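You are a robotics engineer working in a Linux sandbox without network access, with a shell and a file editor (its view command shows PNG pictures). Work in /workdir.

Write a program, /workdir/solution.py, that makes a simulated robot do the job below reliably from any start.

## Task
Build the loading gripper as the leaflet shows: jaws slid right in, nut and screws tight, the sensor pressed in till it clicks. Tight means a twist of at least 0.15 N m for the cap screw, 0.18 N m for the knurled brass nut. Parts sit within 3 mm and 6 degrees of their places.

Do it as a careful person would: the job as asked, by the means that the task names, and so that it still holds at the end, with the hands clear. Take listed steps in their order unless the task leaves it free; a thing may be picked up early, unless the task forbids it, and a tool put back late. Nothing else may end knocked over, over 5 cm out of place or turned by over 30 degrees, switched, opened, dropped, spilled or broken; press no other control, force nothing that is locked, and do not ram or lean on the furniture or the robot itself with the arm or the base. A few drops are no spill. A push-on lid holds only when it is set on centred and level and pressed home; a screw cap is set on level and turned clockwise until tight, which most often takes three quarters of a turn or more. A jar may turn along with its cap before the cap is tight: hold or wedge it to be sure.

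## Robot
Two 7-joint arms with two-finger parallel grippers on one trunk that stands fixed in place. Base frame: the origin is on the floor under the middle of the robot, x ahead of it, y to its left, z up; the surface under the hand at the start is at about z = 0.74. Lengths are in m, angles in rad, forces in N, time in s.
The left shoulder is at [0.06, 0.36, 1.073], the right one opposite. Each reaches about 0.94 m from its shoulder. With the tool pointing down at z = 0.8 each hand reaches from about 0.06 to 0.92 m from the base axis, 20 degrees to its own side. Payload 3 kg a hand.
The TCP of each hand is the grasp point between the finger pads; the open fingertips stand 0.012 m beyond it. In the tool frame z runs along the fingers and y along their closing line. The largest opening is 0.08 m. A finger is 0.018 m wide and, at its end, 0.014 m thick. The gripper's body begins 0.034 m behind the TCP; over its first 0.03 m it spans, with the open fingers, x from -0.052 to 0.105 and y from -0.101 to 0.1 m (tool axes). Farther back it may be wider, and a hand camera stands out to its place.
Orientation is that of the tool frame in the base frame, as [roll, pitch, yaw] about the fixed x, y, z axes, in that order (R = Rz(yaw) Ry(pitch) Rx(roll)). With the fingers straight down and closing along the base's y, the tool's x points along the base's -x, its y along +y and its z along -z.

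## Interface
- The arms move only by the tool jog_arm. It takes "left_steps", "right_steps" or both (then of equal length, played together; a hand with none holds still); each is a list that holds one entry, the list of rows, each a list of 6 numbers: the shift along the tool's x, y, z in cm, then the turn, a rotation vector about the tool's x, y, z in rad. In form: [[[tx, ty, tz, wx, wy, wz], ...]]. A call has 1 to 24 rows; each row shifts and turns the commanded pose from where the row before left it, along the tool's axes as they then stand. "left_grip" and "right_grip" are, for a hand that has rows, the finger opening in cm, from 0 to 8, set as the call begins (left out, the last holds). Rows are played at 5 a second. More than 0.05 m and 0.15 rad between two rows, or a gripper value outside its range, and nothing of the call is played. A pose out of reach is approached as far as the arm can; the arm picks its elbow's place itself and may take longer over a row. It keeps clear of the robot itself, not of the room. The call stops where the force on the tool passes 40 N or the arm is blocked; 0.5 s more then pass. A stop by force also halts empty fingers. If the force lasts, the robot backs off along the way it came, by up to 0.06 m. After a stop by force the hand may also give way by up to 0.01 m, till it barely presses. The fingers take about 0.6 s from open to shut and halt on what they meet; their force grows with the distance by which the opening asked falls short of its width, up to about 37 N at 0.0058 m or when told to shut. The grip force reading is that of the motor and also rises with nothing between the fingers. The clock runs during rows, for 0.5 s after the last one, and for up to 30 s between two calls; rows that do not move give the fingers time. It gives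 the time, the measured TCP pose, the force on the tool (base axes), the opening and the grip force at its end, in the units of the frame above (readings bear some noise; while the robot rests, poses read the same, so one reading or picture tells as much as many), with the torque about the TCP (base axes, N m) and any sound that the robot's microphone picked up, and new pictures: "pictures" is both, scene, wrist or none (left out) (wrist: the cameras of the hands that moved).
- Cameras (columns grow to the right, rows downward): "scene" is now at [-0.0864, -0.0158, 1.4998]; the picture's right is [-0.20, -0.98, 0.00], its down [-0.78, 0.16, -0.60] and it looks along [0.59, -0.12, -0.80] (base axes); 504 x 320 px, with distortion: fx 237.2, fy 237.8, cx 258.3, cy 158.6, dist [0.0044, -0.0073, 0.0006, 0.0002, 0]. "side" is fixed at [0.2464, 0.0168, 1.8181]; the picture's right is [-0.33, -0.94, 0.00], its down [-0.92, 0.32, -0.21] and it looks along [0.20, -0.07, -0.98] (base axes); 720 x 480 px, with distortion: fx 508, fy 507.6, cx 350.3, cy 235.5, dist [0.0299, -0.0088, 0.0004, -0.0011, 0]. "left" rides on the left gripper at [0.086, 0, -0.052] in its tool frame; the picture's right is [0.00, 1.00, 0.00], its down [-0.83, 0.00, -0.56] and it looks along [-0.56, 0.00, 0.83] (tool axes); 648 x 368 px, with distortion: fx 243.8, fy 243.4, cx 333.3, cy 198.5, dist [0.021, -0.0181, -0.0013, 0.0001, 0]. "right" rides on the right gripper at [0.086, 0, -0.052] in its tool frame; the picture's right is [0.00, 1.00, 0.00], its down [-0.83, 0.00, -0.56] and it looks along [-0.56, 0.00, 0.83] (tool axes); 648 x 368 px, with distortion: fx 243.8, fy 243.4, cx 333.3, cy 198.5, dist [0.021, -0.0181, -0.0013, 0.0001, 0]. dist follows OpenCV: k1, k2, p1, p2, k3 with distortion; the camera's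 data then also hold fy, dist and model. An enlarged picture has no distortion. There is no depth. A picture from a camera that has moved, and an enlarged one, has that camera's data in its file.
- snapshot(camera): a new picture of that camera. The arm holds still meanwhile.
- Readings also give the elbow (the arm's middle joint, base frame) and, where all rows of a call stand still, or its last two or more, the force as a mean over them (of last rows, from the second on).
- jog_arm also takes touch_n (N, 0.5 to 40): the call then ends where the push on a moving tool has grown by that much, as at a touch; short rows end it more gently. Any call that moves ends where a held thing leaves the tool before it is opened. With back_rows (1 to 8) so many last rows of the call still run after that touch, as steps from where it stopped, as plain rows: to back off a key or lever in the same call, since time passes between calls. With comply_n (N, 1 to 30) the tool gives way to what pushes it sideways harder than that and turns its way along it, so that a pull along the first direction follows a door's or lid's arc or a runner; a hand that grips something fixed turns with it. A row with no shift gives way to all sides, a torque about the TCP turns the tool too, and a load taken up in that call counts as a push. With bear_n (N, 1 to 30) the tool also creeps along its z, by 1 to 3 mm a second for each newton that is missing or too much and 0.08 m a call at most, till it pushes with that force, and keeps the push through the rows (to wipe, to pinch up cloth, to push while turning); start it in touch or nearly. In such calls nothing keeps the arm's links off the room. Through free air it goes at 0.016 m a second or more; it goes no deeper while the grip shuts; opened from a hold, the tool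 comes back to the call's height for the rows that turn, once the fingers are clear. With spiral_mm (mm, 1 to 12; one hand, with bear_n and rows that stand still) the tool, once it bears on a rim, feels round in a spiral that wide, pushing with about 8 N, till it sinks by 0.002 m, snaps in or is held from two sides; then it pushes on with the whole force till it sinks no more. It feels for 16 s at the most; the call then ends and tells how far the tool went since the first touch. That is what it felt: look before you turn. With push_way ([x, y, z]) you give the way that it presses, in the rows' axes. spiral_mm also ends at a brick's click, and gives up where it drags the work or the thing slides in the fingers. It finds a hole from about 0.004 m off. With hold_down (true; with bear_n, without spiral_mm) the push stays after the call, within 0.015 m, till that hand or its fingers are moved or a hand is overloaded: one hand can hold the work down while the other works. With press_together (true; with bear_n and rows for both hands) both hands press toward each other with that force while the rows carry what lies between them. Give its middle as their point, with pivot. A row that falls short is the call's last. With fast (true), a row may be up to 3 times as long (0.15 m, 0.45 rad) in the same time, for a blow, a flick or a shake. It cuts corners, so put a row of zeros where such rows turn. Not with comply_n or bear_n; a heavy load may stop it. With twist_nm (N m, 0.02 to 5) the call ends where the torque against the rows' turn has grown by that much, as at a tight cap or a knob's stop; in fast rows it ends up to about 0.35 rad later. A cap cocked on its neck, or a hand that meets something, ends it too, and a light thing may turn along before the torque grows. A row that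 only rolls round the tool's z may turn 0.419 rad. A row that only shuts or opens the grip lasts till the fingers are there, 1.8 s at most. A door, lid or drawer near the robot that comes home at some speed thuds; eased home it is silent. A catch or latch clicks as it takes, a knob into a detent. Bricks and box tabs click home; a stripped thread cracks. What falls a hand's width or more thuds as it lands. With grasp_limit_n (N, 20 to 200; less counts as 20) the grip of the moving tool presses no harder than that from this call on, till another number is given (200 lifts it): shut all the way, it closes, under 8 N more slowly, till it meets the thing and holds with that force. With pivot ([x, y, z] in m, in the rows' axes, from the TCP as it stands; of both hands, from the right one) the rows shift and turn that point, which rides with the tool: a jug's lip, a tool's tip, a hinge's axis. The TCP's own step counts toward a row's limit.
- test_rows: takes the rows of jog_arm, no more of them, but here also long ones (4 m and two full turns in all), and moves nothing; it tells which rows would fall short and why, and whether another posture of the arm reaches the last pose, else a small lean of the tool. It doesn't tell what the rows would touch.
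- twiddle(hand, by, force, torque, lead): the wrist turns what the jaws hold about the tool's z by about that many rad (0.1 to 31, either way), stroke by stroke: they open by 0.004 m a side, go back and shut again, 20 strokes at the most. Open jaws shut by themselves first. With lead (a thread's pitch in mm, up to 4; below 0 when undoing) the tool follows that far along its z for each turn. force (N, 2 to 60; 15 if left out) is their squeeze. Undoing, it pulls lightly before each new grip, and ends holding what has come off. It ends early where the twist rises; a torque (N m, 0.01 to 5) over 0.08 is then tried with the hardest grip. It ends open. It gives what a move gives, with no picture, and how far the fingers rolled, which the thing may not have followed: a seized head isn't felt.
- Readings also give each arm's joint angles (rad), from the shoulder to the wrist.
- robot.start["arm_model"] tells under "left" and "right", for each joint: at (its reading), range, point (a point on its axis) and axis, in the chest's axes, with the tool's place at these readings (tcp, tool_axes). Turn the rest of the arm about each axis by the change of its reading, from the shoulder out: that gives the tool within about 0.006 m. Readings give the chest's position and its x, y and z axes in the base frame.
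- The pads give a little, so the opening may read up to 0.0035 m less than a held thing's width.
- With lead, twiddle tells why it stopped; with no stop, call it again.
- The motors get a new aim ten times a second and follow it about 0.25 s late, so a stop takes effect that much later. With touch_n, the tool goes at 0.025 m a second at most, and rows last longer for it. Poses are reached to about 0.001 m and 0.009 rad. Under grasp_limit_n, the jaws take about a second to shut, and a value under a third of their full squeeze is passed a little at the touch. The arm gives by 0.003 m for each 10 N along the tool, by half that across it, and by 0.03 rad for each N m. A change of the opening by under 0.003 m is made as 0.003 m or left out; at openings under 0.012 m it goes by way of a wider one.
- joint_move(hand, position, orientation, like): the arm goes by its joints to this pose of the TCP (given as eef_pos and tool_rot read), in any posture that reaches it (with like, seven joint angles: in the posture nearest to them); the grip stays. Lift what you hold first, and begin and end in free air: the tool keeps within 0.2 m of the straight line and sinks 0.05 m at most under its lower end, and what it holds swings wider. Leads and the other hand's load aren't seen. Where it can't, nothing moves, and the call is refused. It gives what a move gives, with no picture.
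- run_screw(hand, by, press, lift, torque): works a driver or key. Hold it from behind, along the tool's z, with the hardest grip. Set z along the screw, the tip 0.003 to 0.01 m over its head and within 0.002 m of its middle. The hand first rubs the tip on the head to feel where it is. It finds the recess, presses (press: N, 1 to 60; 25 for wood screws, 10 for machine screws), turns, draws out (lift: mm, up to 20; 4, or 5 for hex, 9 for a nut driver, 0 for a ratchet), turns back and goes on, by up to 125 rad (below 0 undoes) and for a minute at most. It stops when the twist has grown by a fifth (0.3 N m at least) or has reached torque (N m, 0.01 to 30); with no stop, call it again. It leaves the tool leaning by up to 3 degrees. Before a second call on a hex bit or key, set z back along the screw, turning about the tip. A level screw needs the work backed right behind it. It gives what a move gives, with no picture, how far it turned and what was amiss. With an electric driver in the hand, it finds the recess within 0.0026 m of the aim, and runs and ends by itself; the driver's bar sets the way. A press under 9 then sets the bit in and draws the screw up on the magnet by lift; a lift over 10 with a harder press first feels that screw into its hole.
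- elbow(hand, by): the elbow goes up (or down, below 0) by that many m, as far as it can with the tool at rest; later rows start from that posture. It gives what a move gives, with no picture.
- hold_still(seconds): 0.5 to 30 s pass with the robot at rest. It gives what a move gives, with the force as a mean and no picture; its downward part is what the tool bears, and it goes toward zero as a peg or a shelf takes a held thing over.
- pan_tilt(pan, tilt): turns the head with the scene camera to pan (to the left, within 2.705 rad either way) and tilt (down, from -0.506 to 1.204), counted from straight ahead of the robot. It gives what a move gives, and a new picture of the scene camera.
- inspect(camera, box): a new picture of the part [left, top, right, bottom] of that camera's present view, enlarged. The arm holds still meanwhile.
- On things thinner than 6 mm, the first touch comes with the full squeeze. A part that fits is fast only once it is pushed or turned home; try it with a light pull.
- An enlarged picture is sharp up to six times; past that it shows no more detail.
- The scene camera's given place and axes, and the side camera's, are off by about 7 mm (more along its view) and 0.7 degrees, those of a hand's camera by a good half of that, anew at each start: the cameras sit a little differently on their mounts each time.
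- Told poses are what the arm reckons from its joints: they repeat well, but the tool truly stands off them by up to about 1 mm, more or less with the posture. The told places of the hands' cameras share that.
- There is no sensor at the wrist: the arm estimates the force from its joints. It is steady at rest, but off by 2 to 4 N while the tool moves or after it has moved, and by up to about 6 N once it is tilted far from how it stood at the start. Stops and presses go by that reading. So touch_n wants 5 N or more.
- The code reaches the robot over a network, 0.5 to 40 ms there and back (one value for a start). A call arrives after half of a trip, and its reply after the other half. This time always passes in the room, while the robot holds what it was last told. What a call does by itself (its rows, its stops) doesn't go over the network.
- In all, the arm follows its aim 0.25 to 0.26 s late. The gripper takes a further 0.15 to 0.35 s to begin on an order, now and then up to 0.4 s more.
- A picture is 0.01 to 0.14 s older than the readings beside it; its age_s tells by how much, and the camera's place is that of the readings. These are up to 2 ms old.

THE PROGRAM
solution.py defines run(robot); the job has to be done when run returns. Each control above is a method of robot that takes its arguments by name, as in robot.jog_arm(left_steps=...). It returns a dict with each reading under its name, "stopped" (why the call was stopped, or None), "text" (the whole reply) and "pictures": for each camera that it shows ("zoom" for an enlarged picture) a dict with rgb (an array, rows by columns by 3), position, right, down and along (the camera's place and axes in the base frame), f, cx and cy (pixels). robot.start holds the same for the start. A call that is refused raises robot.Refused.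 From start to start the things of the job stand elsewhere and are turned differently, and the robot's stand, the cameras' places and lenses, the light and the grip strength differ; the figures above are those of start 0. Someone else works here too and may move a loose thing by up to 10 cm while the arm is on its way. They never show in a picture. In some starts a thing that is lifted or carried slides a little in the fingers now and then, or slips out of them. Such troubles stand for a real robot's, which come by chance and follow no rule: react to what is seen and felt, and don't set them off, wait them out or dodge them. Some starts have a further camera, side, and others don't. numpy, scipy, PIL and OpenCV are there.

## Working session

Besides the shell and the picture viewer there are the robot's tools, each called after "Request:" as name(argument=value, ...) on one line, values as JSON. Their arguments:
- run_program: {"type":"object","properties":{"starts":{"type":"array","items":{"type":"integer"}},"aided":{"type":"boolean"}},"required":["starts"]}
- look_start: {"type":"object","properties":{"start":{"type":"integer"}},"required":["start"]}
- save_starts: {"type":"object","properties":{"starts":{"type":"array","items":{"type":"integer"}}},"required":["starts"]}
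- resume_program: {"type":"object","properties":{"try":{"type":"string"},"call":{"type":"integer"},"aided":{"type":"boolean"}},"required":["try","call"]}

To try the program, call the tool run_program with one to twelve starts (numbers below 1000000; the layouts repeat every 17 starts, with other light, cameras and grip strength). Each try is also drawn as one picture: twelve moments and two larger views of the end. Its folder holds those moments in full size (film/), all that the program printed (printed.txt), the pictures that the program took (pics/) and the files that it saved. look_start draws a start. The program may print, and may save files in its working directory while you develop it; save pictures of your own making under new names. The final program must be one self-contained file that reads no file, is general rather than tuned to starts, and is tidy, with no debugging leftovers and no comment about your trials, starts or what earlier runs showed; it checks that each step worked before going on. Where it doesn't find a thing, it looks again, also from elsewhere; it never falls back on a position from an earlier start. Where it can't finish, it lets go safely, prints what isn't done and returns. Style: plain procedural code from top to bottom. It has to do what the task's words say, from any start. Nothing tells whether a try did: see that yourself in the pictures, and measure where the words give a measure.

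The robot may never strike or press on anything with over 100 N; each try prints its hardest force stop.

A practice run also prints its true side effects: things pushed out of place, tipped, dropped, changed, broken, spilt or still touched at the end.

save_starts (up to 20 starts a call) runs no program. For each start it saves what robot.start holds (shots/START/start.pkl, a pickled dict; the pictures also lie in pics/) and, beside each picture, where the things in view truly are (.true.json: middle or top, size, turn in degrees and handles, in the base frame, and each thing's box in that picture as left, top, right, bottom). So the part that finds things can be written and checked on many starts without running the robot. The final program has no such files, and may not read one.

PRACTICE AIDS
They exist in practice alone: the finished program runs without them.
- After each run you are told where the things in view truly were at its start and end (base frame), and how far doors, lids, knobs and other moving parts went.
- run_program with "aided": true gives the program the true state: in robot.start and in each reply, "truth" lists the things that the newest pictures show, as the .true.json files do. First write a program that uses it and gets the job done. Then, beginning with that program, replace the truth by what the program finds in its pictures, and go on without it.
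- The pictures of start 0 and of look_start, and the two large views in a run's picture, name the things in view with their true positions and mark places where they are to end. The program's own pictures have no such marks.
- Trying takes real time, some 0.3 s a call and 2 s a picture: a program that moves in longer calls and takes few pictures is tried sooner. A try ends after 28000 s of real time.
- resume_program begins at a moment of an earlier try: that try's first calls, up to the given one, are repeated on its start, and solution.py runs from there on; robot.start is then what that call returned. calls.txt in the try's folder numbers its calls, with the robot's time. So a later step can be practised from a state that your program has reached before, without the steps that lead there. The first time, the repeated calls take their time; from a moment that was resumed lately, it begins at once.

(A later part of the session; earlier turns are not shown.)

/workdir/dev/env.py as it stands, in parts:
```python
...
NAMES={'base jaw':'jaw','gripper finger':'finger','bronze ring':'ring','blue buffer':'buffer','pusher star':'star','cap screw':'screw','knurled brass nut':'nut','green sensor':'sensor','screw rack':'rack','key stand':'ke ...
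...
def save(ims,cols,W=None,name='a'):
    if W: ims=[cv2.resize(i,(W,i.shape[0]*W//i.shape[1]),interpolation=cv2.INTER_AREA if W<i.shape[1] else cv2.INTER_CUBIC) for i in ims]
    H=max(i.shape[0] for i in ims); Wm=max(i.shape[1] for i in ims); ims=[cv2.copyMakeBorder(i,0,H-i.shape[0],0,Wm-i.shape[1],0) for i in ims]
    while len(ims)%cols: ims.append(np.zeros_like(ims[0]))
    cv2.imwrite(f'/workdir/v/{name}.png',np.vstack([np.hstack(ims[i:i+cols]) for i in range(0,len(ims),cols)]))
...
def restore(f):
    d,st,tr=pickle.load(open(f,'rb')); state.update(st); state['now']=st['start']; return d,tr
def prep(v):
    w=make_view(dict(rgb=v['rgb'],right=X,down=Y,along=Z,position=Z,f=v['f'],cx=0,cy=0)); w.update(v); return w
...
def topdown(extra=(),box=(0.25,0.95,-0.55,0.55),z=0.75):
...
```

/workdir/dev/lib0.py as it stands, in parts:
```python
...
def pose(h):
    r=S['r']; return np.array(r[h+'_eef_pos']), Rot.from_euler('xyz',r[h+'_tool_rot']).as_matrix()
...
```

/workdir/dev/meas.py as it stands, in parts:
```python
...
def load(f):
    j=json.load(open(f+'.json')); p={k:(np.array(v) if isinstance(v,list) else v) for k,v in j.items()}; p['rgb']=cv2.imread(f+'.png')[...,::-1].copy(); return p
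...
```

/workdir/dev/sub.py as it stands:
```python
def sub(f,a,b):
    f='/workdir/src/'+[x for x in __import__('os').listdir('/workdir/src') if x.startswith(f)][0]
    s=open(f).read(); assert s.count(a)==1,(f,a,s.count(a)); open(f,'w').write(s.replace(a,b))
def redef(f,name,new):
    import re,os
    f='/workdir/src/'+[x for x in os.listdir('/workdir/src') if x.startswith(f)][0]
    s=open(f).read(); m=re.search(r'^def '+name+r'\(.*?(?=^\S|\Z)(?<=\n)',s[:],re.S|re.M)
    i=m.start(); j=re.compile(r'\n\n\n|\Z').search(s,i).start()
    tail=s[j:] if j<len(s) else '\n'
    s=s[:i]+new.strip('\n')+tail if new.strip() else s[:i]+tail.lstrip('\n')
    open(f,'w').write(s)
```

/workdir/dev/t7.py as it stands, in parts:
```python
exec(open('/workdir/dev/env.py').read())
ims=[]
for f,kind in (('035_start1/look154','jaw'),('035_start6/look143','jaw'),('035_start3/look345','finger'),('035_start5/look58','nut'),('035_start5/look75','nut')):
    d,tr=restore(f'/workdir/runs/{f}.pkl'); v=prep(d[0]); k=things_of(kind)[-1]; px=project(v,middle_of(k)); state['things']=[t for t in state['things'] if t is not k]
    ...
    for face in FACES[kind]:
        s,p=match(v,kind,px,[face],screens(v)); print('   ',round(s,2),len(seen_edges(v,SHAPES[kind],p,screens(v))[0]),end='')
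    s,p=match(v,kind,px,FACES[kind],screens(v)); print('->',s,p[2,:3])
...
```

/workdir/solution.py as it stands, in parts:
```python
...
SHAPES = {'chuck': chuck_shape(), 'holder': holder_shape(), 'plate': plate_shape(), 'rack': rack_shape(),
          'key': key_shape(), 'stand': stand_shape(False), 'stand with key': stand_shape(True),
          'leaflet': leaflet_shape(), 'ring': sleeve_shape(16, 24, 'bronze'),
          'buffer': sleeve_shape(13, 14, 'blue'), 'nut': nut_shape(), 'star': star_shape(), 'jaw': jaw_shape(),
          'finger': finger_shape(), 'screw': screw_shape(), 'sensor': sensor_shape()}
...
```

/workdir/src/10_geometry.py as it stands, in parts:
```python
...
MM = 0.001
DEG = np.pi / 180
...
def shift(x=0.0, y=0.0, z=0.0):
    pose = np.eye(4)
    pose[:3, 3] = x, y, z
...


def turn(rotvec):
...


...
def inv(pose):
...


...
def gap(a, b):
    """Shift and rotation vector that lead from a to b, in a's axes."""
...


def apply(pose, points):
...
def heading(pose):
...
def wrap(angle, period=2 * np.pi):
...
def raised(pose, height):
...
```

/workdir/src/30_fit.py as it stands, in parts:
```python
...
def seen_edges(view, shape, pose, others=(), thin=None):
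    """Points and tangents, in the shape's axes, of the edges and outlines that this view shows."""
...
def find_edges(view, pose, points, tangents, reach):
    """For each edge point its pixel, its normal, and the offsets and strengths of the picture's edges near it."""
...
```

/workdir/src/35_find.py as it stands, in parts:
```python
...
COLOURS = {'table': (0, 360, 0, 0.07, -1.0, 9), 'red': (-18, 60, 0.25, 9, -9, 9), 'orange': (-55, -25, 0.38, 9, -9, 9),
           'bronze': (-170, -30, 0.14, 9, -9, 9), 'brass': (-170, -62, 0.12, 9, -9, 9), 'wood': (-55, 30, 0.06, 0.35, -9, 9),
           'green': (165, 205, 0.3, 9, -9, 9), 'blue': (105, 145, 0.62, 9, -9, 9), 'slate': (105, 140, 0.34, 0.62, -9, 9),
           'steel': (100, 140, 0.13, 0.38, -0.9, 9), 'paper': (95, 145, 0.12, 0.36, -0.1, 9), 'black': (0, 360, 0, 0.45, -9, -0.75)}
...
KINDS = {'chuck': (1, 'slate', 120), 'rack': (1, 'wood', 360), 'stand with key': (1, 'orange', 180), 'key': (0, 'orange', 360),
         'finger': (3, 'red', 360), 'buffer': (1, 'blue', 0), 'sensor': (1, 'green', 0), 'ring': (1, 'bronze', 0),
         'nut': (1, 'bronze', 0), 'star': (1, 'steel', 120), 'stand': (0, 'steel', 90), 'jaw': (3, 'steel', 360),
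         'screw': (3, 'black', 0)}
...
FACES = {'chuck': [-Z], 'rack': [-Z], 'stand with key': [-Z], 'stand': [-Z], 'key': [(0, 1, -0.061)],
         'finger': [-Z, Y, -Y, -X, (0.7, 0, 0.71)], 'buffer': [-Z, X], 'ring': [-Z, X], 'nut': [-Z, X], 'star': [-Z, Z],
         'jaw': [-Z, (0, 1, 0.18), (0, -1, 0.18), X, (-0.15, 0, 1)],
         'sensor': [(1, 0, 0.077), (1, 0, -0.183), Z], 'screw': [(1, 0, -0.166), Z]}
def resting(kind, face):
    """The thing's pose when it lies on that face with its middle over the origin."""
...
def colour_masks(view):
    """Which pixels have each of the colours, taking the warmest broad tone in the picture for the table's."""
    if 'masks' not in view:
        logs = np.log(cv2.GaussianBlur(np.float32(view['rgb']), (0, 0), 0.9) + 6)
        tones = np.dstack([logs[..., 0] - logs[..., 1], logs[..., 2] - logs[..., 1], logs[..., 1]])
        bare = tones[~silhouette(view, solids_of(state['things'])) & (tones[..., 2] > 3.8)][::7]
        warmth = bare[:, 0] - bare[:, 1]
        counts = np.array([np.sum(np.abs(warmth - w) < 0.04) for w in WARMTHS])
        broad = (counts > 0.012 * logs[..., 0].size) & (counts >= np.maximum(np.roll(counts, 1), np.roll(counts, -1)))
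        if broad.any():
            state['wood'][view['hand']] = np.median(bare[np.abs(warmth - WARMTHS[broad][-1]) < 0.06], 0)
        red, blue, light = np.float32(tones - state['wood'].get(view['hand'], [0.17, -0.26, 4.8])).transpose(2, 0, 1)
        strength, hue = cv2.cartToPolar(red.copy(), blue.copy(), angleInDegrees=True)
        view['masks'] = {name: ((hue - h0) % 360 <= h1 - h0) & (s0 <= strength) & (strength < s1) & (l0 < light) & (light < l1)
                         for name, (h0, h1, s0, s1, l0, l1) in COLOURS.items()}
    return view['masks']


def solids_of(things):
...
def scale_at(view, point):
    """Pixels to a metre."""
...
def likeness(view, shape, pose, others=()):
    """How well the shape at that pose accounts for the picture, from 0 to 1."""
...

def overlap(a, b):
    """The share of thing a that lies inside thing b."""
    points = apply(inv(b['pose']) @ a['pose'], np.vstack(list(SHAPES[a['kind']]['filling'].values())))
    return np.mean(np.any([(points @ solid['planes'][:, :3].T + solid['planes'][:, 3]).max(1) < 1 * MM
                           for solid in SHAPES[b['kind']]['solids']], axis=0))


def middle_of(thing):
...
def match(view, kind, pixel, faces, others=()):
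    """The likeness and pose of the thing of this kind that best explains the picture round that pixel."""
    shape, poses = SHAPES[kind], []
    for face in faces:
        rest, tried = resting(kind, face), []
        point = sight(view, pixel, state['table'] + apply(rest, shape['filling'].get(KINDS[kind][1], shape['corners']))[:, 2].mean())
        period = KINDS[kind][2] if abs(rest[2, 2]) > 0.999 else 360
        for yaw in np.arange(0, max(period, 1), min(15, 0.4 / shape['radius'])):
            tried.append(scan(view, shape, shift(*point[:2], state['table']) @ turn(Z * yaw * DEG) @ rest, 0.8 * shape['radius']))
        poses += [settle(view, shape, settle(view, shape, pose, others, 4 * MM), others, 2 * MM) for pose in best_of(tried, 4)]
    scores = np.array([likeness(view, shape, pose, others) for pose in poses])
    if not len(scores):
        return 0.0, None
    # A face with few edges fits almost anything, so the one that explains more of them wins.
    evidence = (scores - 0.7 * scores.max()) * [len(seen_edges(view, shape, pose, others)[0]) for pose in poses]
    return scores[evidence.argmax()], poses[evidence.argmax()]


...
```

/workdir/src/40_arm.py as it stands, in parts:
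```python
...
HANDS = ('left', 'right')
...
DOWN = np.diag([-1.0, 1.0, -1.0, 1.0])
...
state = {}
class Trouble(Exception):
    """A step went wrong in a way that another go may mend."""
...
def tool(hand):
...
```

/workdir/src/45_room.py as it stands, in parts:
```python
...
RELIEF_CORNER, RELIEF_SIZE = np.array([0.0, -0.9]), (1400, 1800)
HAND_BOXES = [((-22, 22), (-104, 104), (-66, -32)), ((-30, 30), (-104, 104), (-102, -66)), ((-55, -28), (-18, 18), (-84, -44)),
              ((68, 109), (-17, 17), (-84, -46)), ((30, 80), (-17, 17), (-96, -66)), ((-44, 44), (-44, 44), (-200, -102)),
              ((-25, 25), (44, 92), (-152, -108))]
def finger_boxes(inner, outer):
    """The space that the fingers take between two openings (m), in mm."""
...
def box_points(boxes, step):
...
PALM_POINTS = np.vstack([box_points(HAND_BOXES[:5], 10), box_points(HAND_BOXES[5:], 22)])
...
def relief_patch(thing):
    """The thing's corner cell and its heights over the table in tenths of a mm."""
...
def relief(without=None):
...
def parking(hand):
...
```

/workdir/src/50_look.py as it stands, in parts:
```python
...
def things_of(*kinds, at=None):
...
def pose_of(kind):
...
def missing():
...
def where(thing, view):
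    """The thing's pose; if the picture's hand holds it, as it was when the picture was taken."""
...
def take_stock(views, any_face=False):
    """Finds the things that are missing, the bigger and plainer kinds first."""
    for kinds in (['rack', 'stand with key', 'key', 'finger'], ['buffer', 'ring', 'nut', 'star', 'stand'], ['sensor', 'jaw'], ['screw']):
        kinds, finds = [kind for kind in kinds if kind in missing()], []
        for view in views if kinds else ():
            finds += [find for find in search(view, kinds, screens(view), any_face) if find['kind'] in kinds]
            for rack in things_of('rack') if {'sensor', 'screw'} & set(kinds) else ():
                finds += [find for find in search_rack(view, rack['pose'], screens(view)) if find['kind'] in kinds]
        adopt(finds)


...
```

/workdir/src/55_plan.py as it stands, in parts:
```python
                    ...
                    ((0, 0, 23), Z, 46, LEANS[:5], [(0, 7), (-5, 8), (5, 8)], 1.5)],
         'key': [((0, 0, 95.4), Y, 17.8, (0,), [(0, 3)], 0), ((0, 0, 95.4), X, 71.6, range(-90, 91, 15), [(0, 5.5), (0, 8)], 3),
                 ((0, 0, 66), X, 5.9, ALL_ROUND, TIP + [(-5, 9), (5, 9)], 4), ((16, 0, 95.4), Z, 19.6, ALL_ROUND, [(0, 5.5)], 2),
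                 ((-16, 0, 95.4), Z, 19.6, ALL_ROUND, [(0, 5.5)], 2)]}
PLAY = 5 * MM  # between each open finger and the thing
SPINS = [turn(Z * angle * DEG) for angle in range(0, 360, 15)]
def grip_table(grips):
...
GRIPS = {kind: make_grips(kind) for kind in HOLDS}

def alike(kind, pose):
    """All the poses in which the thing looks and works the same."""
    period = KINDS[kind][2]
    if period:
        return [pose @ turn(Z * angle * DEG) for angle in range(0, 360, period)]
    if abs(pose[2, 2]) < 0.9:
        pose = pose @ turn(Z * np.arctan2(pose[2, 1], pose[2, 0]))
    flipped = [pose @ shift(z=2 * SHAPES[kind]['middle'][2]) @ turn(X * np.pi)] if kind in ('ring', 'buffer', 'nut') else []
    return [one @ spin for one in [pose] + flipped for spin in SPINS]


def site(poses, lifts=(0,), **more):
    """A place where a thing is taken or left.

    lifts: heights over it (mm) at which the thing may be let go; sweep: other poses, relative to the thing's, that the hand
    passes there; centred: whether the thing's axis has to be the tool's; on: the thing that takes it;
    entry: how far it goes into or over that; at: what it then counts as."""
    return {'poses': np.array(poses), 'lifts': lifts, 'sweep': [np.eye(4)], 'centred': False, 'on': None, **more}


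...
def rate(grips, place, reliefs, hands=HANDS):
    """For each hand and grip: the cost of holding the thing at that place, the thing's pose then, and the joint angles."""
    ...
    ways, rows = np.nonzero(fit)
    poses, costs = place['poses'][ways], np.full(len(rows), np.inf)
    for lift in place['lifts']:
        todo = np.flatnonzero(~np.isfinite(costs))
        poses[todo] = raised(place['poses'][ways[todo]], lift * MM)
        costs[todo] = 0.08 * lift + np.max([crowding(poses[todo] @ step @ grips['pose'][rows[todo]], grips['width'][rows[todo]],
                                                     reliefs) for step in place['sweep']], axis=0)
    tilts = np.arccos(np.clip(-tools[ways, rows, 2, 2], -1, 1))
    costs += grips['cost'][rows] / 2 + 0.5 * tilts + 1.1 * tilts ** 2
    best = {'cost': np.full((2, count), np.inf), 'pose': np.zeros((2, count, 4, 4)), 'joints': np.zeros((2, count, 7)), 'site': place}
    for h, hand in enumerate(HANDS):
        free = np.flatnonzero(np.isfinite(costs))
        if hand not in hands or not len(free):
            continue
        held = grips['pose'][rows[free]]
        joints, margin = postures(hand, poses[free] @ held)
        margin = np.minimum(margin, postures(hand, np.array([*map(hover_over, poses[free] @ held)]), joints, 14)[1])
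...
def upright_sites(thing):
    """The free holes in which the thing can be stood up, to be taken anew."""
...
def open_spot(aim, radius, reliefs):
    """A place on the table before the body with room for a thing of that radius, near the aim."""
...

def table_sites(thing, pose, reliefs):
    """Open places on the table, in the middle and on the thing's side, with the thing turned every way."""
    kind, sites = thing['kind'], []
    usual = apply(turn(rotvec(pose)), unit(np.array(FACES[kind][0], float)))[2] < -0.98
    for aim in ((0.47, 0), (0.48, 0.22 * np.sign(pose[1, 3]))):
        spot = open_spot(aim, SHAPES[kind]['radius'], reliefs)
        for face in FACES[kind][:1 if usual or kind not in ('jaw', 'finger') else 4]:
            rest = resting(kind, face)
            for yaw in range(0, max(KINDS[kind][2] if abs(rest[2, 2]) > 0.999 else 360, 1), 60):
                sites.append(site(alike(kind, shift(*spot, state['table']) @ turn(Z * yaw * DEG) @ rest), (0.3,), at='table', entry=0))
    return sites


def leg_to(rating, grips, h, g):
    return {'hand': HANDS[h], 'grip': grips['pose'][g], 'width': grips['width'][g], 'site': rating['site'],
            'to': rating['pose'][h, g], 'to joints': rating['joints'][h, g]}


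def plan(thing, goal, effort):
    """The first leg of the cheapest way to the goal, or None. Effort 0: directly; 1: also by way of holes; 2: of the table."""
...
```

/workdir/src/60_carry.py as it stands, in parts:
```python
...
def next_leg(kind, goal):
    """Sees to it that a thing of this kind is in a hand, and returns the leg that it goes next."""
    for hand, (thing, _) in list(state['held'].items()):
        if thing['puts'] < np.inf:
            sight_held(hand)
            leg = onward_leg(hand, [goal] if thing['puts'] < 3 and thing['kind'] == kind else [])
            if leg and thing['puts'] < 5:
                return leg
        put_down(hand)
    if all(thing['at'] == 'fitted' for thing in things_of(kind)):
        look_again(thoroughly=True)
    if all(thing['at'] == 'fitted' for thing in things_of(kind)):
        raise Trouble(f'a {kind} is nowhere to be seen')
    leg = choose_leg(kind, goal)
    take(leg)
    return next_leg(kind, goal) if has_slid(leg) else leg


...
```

```bash
cd /workdir && python3 - <<'E'
exec(open('dev/sub.py').read())
sub('35',"'bronze': (-170, -30, 0.14, 9, -9, 9), 'brass': (-170, -62, 0.12, 9, -9, 9)","'bronze': (-140, -30, 0.14, 9, -9, 9), 'brass': (-140, -62, 0.12, 9, -9, 9)")
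sub('35',"""                         for name, (h0, h1, s0, s1, l0, l1) in COLOURS.items()}
""","""                         for name, (h0, h1, s0, s1, l0, l1) in COLOURS.items()}
        for metal in ('bronze', 'brass', 'steel'):
            view['masks'][metal] |= view['rgb'][..., 1] > 245  # glare
""")
sub('35',"""def overlap(a, b):""",'''def evidence(view, shape, pose, others):
    """By how many patches of the picture the shape's edges are borne out, less those that belie them."""
    points, tangents = seen_edges(view, shape, pose, others)
    if len(points) < 12:
        return 0.0
    size = max(3.0, 1.5 * MM * scale_at(view, pose[:3, 3]))
    pixels, _, offsets, strengths = find_edges(view, pose, points, tangents, size)
    found = (np.minimum(strengths / 3, 1) * np.exp(-0.5 * (3 * offsets / size) ** 2)).max(1)
    patches = np.unique(pixels // size, axis=0, return_inverse=True)[1].ravel()
    return np.sum(np.bincount(patches, found - 0.5) / np.bincount(patches))


def overlap(a, b):''')
sub('35',"""    scores = np.array([likeness(view, shape, pose, others) for pose in poses])
    if not len(scores):
        return 0.0, None
    # A face with few edges fits almost anything, so the one that explains more of them wins.
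    evidence = (scores - 0.7 * scores.max()) * [len(seen_edges(view, shape, pose, others)[0]) for pose in poses]
    return scores[evidence.argmax()], poses[evidence.argmax()]""","""    scores = [likeness(view, shape, pose, others) for pose in poses]
    # A face with few edges fits almost anything, so of the likely poses the one that explains the most wins.
    return max((pair for pair in zip(scores, poses) if pair[0] >= 0.8 * max(scores)),
               key=lambda pair: evidence(view, shape, pair[1], others), default=(0.0, None))""")
sub('50',"['buffer', 'ring', 'nut', 'star', 'stand'], ['sensor', 'jaw'], ['screw'])","['buffer', 'sensor', 'ring', 'nut', 'star', 'stand'], ['jaw'], ['screw'])")
E
sed -i "s/print('   ',round(s,2),len(seen_edges(v,SHAPES\[kind\],p,screens(v))\[0\]),end='')/print('   ',round(s,2),round(evidence(v,SHAPES[kind],p,screens(v)),1),end='')/" dev/t7.py; python3 dev/t7.py
cat > dev/t8.py <<'E'
exec(open('/workdir/dev/env.py').read())
note=lambda *a:0
for f in sys.argv[1:]:
    (views,close),tr=restore(f); n=int(f.split('start')[1].split('/')[0]); views=[prep(v) for v in views]; t0=time.time()
    T={(t['name'],tuple(t['centre'])):t for g in glob.glob(f'/workdir/shots/{n%17}/pics/*true.json') for t in json.load(open(g))['things']}
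    take_stock(views); m=missing(); take_stock(views,any_face=True); bad=[]
    for t in state['things']:
        c=[x for x in T.values() if NAMES.get(x['name'])==t['kind'] and x['name']!='key stand']
        if c:
            x=min(c,key=lambda x:np.linalg.norm(x['centre']-middle_of(t))); d=np.linalg.norm(x['centre']-middle_of(t))
            dy=abs(wrap(heading(t['pose'])-x['yaw']*DEG))/DEG if t['kind'] in('jaw','finger') else 0
            if d>0.004 or t['score']<0.6: bad.append((t['kind'],round(d*1000),round(t['score'],2)))
    print(f[5:16],m,missing(),bad,round(time.time()-t0))
E
python3 dev/t8.py runs/035*/survey.pkl runs/032*/survey.pkl
```

```text
035_start1/look154 0.8966742154952986 1.0 []
    0.61 10.0    0.8 30.7    0.74 25.9    0.45 -0.9    0.9 20.5-> 0.8014784464678417 [ 0.001 -0.984 -0.176]
035_start6/look143 0.8634788390111454 1.0 []
    0.5 4.3    0.82 37.5    0.76 33.2    0.5 5.5    0.86 22.0-> 0.8205780204864324 [ 0.    -0.984 -0.178]
035_start3/look345 0.6916982828489778 1.0 []
    0.34 -5.4    0.62 28.3    0.69 36.4    0.43 0.2    0.4 -6.4-> 0.691935976210663 [-0.001  1.     0.   ]
035_start5/look58 0.4687924136238232 1.0 ['sensor']
    0.0 -1.7    0.0 5.8-> 0.0 [-1. -0.  0.]
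035_start5/look75 0.4687924136238232 1.0 ['sensor']
    0.0 2.1    0.09 7.2-> 0.09266797997727351 [-1. -0.  0.]
035_start1/ [] [] [] 36
035_start2/ [] [] [('star', 16, np.float64(0.89))] 33
035_start3/ [] [] [] 22
035_start4/ [] [] [('star', 18, np.float64(0.83))] 19
035_start5/ [] [] [] 44
035_start6/ [] [] [('star', 17, np.float64(0.91)), ('sensor', 4, np.float64(0.8))] 18
035_start7/ [] [] [('star', 17, np.float64(0.88))] 30
035_start8/ [] [] [] 24Traceback (most recent call last):
  File "/workdir/dev/t8.py", line 4, in <module>
    (views,close),tr=restore(f); n=int(f.split('start')[1].split('/')[0]); views=[prep(v) for v in views]; t0=time.time()
                     ~~~~~~~^^^
  File "<string>", line 28, in restore
FileNotFoundError: [Errno 2] No such file or directory: 'runs/032*/survey.pkl'
```

```bash
cd /workdir && python3 - <<'E'
exec(open('dev/sub.py').read())
sub('35',"pair[0] >= 0.8 * max(scores)","pair[0] >= 0.75 * max(scores)")
sub('55',"'key': [((0, 0, 95.4), Y, 17.8, (0,), [(0, 3)], 0), ((0, 0, 95.4), X","'key': [((0, 0, 95.4), Y, 17.8, (0, -12, 12, -24, 24), [(0, 3)], 0), ((0, 0, 95.4), X")
sub('55',"""    entry: how far it goes into or over that; at: what it then counts as.\"\"\"
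    return {'poses': np.array(poses), 'lifts': lifts, 'sweep': [np.eye(4)], 'centred': False, 'on': None, **more}""",
"""    entry: how far it goes into or over that; at: what it then counts as; cost: how much other places are preferred.\"\"\"
    return {'poses': np.array(poses), 'lifts': lifts, 'sweep': [np.eye(4)], 'centred': False, 'on': None, 'cost': 0, **more}""")
sub('55',"    costs += grips['cost'][rows] / 2 + 0.5 * tilts","    costs += place['cost'] + grips['cost'][rows] / 2 + 0.5 * tilts")
sub('55',"""def alike(kind, pose):""",'''def rough_grips(thing):
    """Ways to pinch whatever part of a thing is at hand: good enough to take it out of a tight place."""
    shape, grips = SHAPES[thing['kind']], []
    bulk = apply(thing['pose'], shape['cloud'])
    cloud, middle = np.vstack([bulk, apply(thing['pose'], shape['edges'][::3, :3])]), bulk.mean(0)
    palm = np.array(HAND_BOXES[:5]) * MM
    for yaw in np.arange(0, 360, 10) * DEG:
        for tilt in np.arange(-30, 61, 15) * DEG:
            lowest = state['table'] + 12 * MM * np.cos(tilt) + 9 * MM * abs(np.sin(tilt))
            for along in np.arange(-20, 21, 5) * MM:
                for height in np.arange(lowest + 1.5 * MM, cloud[:, 2].max() + 9 * MM, 9 * MM):
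                    pose = shift(*middle[:2], height) @ turn(Z * yaw) @ shift(along) @ turn(Y * tilt) @ DOWN
                    x, y, z = ((cloud - pose[:3, 3]) @ pose[:3, :3]).T
                    share = np.mean(((np.abs(x) < 8 * MM) & (z > -6 * MM) & (z < 11 * MM))[:len(bulk)])
                    if share < 0.08:
                        continue
                    span = y[(np.abs(x) < 11 * MM) & (z < 14 * MM)]
                    local = np.c_[x, y - (span.max() + span.min()) / 2, z][z < -30 * MM, None]
                    if np.ptp(span) < 0.066 and not ((local > palm[..., 0] - 3 * MM) & (local < palm[..., 1] + 3 * MM)).all(2).any():
                        grips.append((inv(thing['pose']) @ pose @ shift(0, (span.max() + span.min()) / 2),
                                      np.ceil(np.ptp(span) / (2 * MM)) * 2 * MM, 0.5 / share ** 0.5 + 100 * abs(along) + 40 * np.ptp(span)))
    return grip_table(grips)


def alike(kind, pose):''')
redef('55','table_sites','''
def table_sites(thing, pose, reliefs):
    """Open places on the table, in the middle and on the thing's side, with the thing turned every way.

    A jaw or finger that has to be righted may be let go while still a little tipped."""
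    kind, sites = thing['kind'], []
    righting = kind in ('jaw', 'finger') and pose[2, 2] < 0.98
    for aim in ((0.47, 0), (0.48, 0.22 * np.sign(pose[1, 3]))):
        spot = open_spot(aim, SHAPES[kind]['radius'], reliefs)
        for face in FACES[kind][:4 if righting else 1]:
            rest = resting(kind, face)
            for yaw in range(0, max(KINDS[kind][2] if abs(rest[2, 2]) > 0.999 else 360, 1), 60):
                place = shift(*spot, state['table']) @ turn(Z * yaw * DEG)
                sites.append(site(alike(kind, place @ rest), (0.3,), at='table', entry=0))
                if righting and face is FACES[kind][0]:
                    tipped = [place @ resting(kind, (0, side * TIPPED[kind], -1)) for side in (-1, 1)]
                    sites.append(site(tipped, (0.3,), at='table', entry=0, cost=1, then=site([place @ rest])))
    return sites
''')
sub('55',"PLAY = 5 * MM","TIPPED = {'jaw': 0.47, 'finger': 0.27}  # sideways slopes from which they fall back on their feet\nPLAY = 5 * MM")
redef('55','plan','''
def first_cost(thing, grips, reliefs):
    """The rating of the grips where the thing lies; a hand at rest and a grip that has been tried cost more."""
    start = rate(grips, site(alike(thing['kind'], thing['pose']) if grips is GRIPS[thing['kind']] else [thing['pose']]), reliefs)
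    start['cost'] += [[0.3 * (np.linalg.norm(gap(tool(hand), parking(hand))[:3]) < 0.05)] for hand in HANDS]
    for hand, tried in thing.get('tried', []):
        start['cost'][HANDS.index(hand)] += 1.5 * (np.linalg.norm((grips['pose'] - tried)[:, :3, :3], axis=(1, 2)) < 0.5)
    return start


def plan(thing, goals, effort):
    """The first leg of the cheapest way to a goal, or None. Effort 0: directly; 1: also by way of holes; 2: of the table."""
    grips, reliefs = GRIPS[thing['kind']], relief(thing)
    start = first_cost(thing, grips, reliefs)
    if not np.isfinite(start['cost'].min()):
        return None
    places = goals + (upright_sites(thing) if effort > 0 else []) + (table_sites(thing, thing['pose'], reliefs) if effort > 1 else [])
    ends = [rate(grips, place, reliefs) for place in places]
    anew = [rate(grips, end['site']['then'], reliefs) if 'then' in end['site'] else end for end in ends[len(goals):]]
    togo = [0.0] * len(goals) + [np.inf] * len(anew)
    for _ in range(3):
        togo[len(goals):] = [min(np.min(a['cost'] + b['cost']) + 3 + rest for b, rest in zip(ends, togo)) for a in anew]
    totals = np.array([start['cost'] + end['cost'] + rest for end, rest in zip(ends, togo)])
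    i, h, g = np.unravel_index(totals.argmin(), totals.shape)
    if np.isfinite(totals.min()):
        return {**leg_to(ends[i], grips, h, g), **leg_from(start, thing, h, g), 'cost': totals.min()}
''')
sub('55','''def first_cost(''','''def leg_from(rating, thing, h, g):
    return {'thing': thing, 'from': rating['pose'][h, g], 'from joints': rating['joints'][h, g]}


def first_cost(''')
redef('55','choose_leg','''
def choose_leg(kind, goals):
    """The first leg for whichever loose thing of this kind is the easiest to bring to a goal, or None."""
    for effort, enough in enumerate((6, 14, np.inf)):
        legs = [plan(thing, goals, effort) for thing in things_of(kind) if thing['at'] != 'fitted']
        leg = min(filter(None, legs), key=lambda leg: leg['cost'], default=None)
        if leg and leg['cost'] < enough:
            note('plan', kind, leg['hand'], 'to', leg['site']['at'], round(leg['cost'], 2), middle_of(leg['thing']),
                 'tilts', [round(np.arccos(min(1, -(leg[e] @ leg['grip'])[2, 2])) / DEG) for e in ('from', 'to')], 'grip', leg['grip'][:3, 3] / MM)
            return leg


def clearing_leg(kind):
    """How to pinch a thing of this kind that lies too tight for a proper grip, or else a part that is in its way."""
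    wanted = [middle_of(thing) for thing in things_of(kind, at='table')]
    parts = [(np.linalg.norm(middle_of(thing) - point), thing) for thing in things_of(*GRIPS, at='table') for point in wanted]
    for apart, thing in sorted(parts, key=lambda pair: pair[0]):
        grips = rough_grips(thing) if apart < 0.12 else None
        start = first_cost(thing, grips, relief(thing)) if grips else None
        if start and np.isfinite(start['cost'].min()):
            h, g = np.unravel_index(start['cost'].argmin(), start['cost'].shape)
            note('clearing', thing['kind'], HANDS[h], round(start['cost'].min(), 2), middle_of(thing), grips['width'][g],
                 round(np.arccos(min(1, -(thing['pose'] @ grips['pose'][g])[2, 2])) / DEG), np.isfinite(start['cost']).sum())
            return {**leg_to(start, grips, h, g), **leg_from(start, thing, h, g), 'rough': True}
    raise Trouble(f'no hand can take a {kind} to its place')
''')
E
cat > dev/t9.py <<'E'
exec(open('/workdir/dev/env.py').read())
ims=[]
for f,kind in (('035_start3/finger1','finger'),('035_start5/the_jaws','buffer'),('035_start7/finger1','finger'),('032_start0/look466','key')):
    restore(f'/workdir/runs/{f}.pkl'); t0=time.time(); state['held']={}
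    try: leg=clearing_leg(kind)
    except Trouble as e: print(e); ims.append(topdown()); continue
    print(time.time()-t0)
    P=leg['from']@leg['grip']
    ims.append(topdown([(apply(P,PALM_POINTS),(0,0,0)),(apply(P,box_points(finger_boxes(leg['width'],leg['width']+.01),3)),(255,0,255))]))
save(ims,2)
E
python3 dev/t9.py
```

```text
clearing finger left 5.37 [0.705 0.149 0.751] 0.06 15 1
1.0818908214569092
clearing buffer right 3.16 [0.614 0.055 0.747] 0.026000000000000002 15 2
0.5652737617492676
clearing finger left 1.16 [0.644 0.144 0.765] 0.012 0 481
1.487727403640747
clearing key right 3.55 [ 0.648 -0.141  0.746] 0.046 0 5
0.6423060894012451
```

View /workdir/v/a.png

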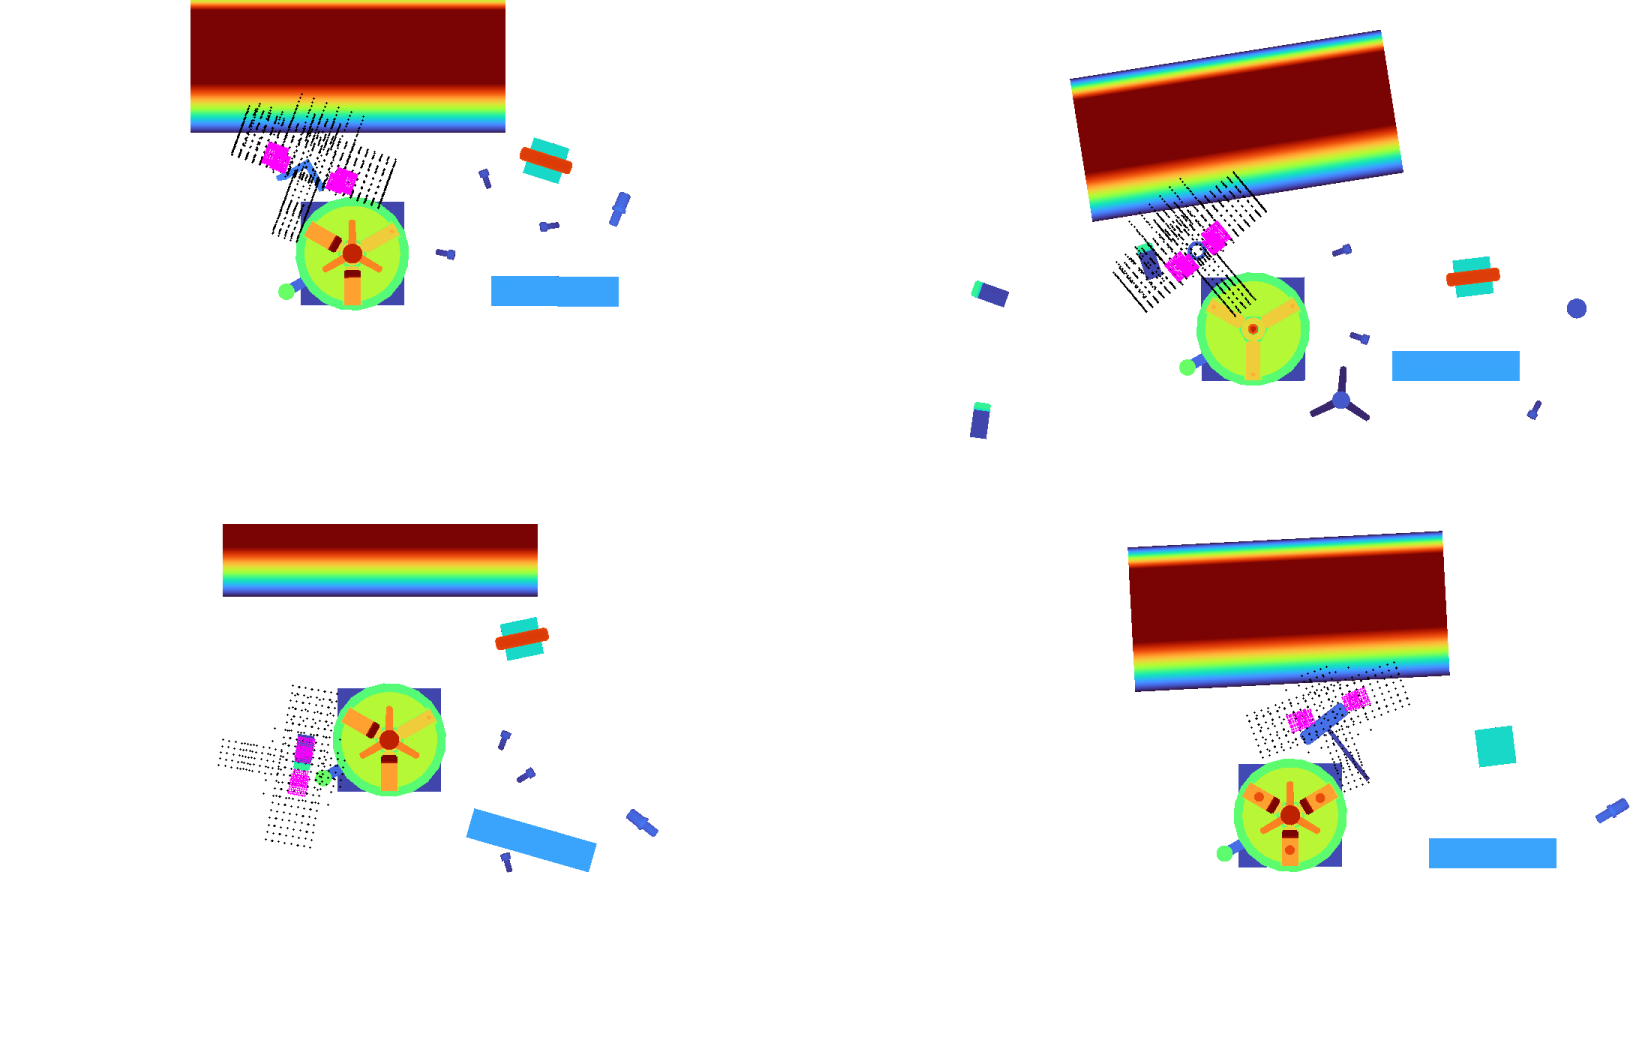

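```bash
cd /workdir && cat > dev/drag.py <<'E'
def presses(thing):
    """Poses of the shut fingers just over the thing, from where it can be dragged over the table."""
    corner, heights = relief_patch(thing)
    cells = np.argwhere(cv2.erode(np.uint8(heights > 0), np.ones((3, 3)), borderValue=0))
    tops = np.c_[(cells + corner) * MM + RELIEF_CORNER, state['table'] + heights[tuple(cells.T)] * MM / 10]
    tops = tops[np.unique(cells // 9, axis=0, return_index=True)[1]]
    middle, grips = apply(thing['pose'], SHAPES[thing['kind']]['cloud']).mean(0), []
    ...

def free_ways(thing, reliefs):
    """Shifts that take the thing over the table, clear of all else, to where it has more room; the best first."""
    corner, heights = relief_patch(thing)
    cells = np.argwhere(heights > 0)[::5] + corner
    room = cv2.distanceTransform(np.uint8(reliefs[0] == 0), cv2.DIST_L2, 3)
    ways = []
    for angle in np.arange(24) * 15 * DEG:
        steps = np.arange(0, 150, 5)[:, None] * [np.cos(angle), np.sin(angle)]
        clear = room[tuple(np.moveaxis(np.int32(cells + steps[:, None]), -1, 0))].min(1)
        for step, left, least in zip(steps, clear, np.minimum.accumulate(clear)):
            pass
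E
cat > dev/drag.py <<'E'
def presses(thing):
    """Tool poses with the tip of the shut fingers just over one of the points on top of the thing."""
    corner, heights = relief_patch(thing)
    weight, grips = apply(thing['pose'], SHAPES[thing['kind']]['cloud']).mean(0), []
    cells = np.argwhere(heights > 0)
    tops = np.c_[(cells + corner) * MM + RELIEF_CORNER, state['table'] + cv2.dilate(heights, np.ones((11, 11)))[tuple(cells.T)] * MM / 10]
    for _ in range(8):
        if len(tops):
            top = tops[np.linalg.norm(tops[:, :2] - weight[:2], axis=1).argmin()]
            tops = tops[np.linalg.norm(tops[:, :2] - top[:2], axis=1) > 9 * MM]
            cost = 60 * np.linalg.norm(top[:2] - weight[:2]) + 200 * max(0, top[2] - state['table'] - 0.035)
            grips += [(raised(shift(*top) @ spin @ turn(Y * tilt * DEG) @ DOWN @ shift(-9 * MM * np.sign(tilt), 0, -12 * MM), 1 * MM), 0, cost)
                      for spin in SPINS for tilt in range(-30, 46, 15)]
    return grip_table(grips)


def free_ways(thing, reliefs):
    """Shifts over the table that keep the thing clear of all else and give it more room, the best first."""
    corner, heights = relief_patch(thing)
    cells, ways = np.argwhere(heights > 0)[::3] + corner, []
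    room = cv2.distanceTransform(np.uint8(reliefs[0] == 0), cv2.DIST_L2, 3)
    for spin in SPINS:
        steps = np.arange(0, 150, 5)[:, None] * spin[:2, 0]
        clear = room[tuple(np.moveaxis(np.int32(cells + steps[:, None]), -1, 0))].min(1)
        gains = np.where(np.minimum.accumulate(clear) >= min(clear[0], 6), np.minimum(clear, 70) - clear[0] - 0.08 * np.hypot(*steps.T), 0)
        if gains.max() > 5:
            ways.append((gains.max(), steps[gains.argmax()] * MM))
    return [way for _, way in sorted(ways, key=lambda pair: -pair[0])]


def drag_leg(thing):
    grips, reliefs = presses(thing), relief(thing)
    start = rate(grips, site([np.eye(4)]), relief())
    for way in free_ways(thing, reliefs)[:6] if np.isfinite(start['cost'].min()) else ():
        costs = start['cost'] + rate(grips, site([np.eye(4)], sweep=[shift(*way * part) for part in np.linspace(0, 1, 7)]), reliefs)['cost']
        h, g = np.unravel_index(costs.argmin(), costs.shape)
        if np.isfinite(costs.min()):
            return {'hand': HANDS[h], 'press': grips['pose'][g], 'joints': start['joints'][h, g], 'way': way, 'cost': costs.min(), 'n': np.isfinite(costs).sum()}
E
cat > dev/t10.py <<'E'
exec(open('/workdir/dev/env.py').read()); exec(open('/workdir/dev/drag.py').read())
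for f,kind in (('035_start3/finger1','finger'),('035_start5/the_jaws','buffer'),('035_start7/finger1','finger'),('032_start0/look466','key')):
    restore(f'/workdir/runs/{f}.pkl'); t0=time.time(); state['held']={}
    leg=drag_leg(things_of(kind,at='table')[0]); print(f,leg and (leg['hand'],leg['press'][:3,3],leg['press'][:3,2],leg['way'],leg['cost'],leg['n']),time.time()-t0)
rng=np.random.default_rng(1); res=[]
for i in range(90):
    restore('/workdir/runs/'+['035_start3/finger1','035_start7/finger1','035_start2/finger1'][i%3]+'.pkl')
    kind=rng.choice(['finger','jaw','screw','sensor','buffer','ring','nut','star']); face=FACES[kind][rng.integers(min(3,len(FACES[kind])))]
    while True:
        a,r=rng.uniform(0,6.28),rng.uniform(0.09,0.15)
        th={'kind':kind,'at':'table','pose':shift(*pose_of('chuck')[:2,3]+[r*np.cos(a),r*np.sin(a)],0.74)@turn(Z*rng.uniform(0,6.28))@resting(kind,face)}
        (ci,cj),p=relief_patch(th)
        if not (relief()[0][ci:ci+p.shape[0],cj:cj+p.shape[1]][p>0]>0).any(): break
    state['things'].append(th); R=relief(th)
    n=np.isfinite(first_cost(th,GRIPS[kind],R)['cost']).sum()
    g=rough_grips(th); rr=np.isfinite(first_cost(th,g,R)['cost']).sum(); d=drag_leg(th)
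    res.append((n>0,rr>0,d is not None))
    if n==0: print(kind,round(a/DEG),round(r*1000),'rough',rr,'drag',d and d['n'])
print(np.mean(res,0))
E
time python3 dev/t10.py
```

```text
035_start3/finger1 ('left', array([0.729, 0.143, 0.775]), array([ 0.,  0., -1.]), array([0.  , 0.06]), np.float64(1.6937068600593814), np.int64(3)) 1.96567702293396
035_start5/the_jaws ('left', array([0.622, 0.054, 0.767]), array([ 0.,  0., -1.]), array([0.011, 0.011]), np.float64(5.470160943362919), np.int64(4)) 2.397448778152466
035_start7/finger1 ('left', array([0.627, 0.146, 0.803]), array([ 0.,  0., -1.]), array([0.03 , 0.052]), np.float64(4.064215620382417), np.int64(22)) 2.283163070678711
032_start0/look466 ('right', array([ 0.67 , -0.115,  0.771]), array([ 0.,  0., -1.]), array([-0.027, -0.101]), np.float64(2.885969994750989), np.int64(3)) 1.9494736194610596
nut 194 110 rough 563 drag 118
screw 186 97 rough 127 drag None
sensor 221 145 rough 2689 drag 326
ring 307 126 rough 15 drag 2
screw 183 121 rough 301 drag None
nut 289 101 rough 4 drag None
buffer 3 129 rough 0 drag None
sensor 290 148 rough 294 drag 51
finger 9 130 rough 34 drag 9
star 319 130 rough 6 drag None
nut 59 113 rough 203 drag 68
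jaw 312 128 rough 278 drag 8
finger 135 115 rough 429 drag 12
finger 208 148 rough 2024 drag 168
nut 188 109 rough 494 drag 104
ring 6 120 rough 32 drag 16
sensor 6 108 rough 19 drag 7
sensor 306 126 rough 0 drag 1
finger 103 137 rough 628 drag 100
buffer 346 122 rough 0 drag None
finger 243 124 rough 404 drag 2
finger 343 138 rough 0 drag 4
ring 94 106 rough 224 drag 40
ring 12 116 rough 11 drag 16
buffer 347 129 rough 8 drag None
finger 272 94 rough 350 drag 12
buffer 90 114 rough 428 drag 75
sensor 1 112 rough 0 drag 3
finger 98 125 rough 811 drag 114
screw 172 122 rough 512 drag None
sensor 100 145 rough 779 drag 98
sensor 332 130 rough 0 drag None
sensor 73 111 rough 1018 drag 185
finger 44 148 rough 22 drag 25
finger 71 119 rough 196 drag None
screw 90 96 rough 68 drag None
finger 138 149 rough 891 drag 154
ring 341 148 rough 0 drag 4
star 351 100 rough 0 drag None
sensor 158 115 rough 1239 drag 202
buffer 57 107 rough 214 drag 48
finger 288 129 rough 298 drag 28
nut 71 96 rough 45 drag 29
sensor 35 113 rough 643 drag 93
screw 151 106 rough 259 drag 2
buffer 281 91 rough 7 drag 4
nut 9 100 rough 10 drag None
nut 194 143 rough 1649 drag 120
[0.467 0.911 0.811]
real	5m17.997s
user	4m52.020s
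sys	0m22.161s
```

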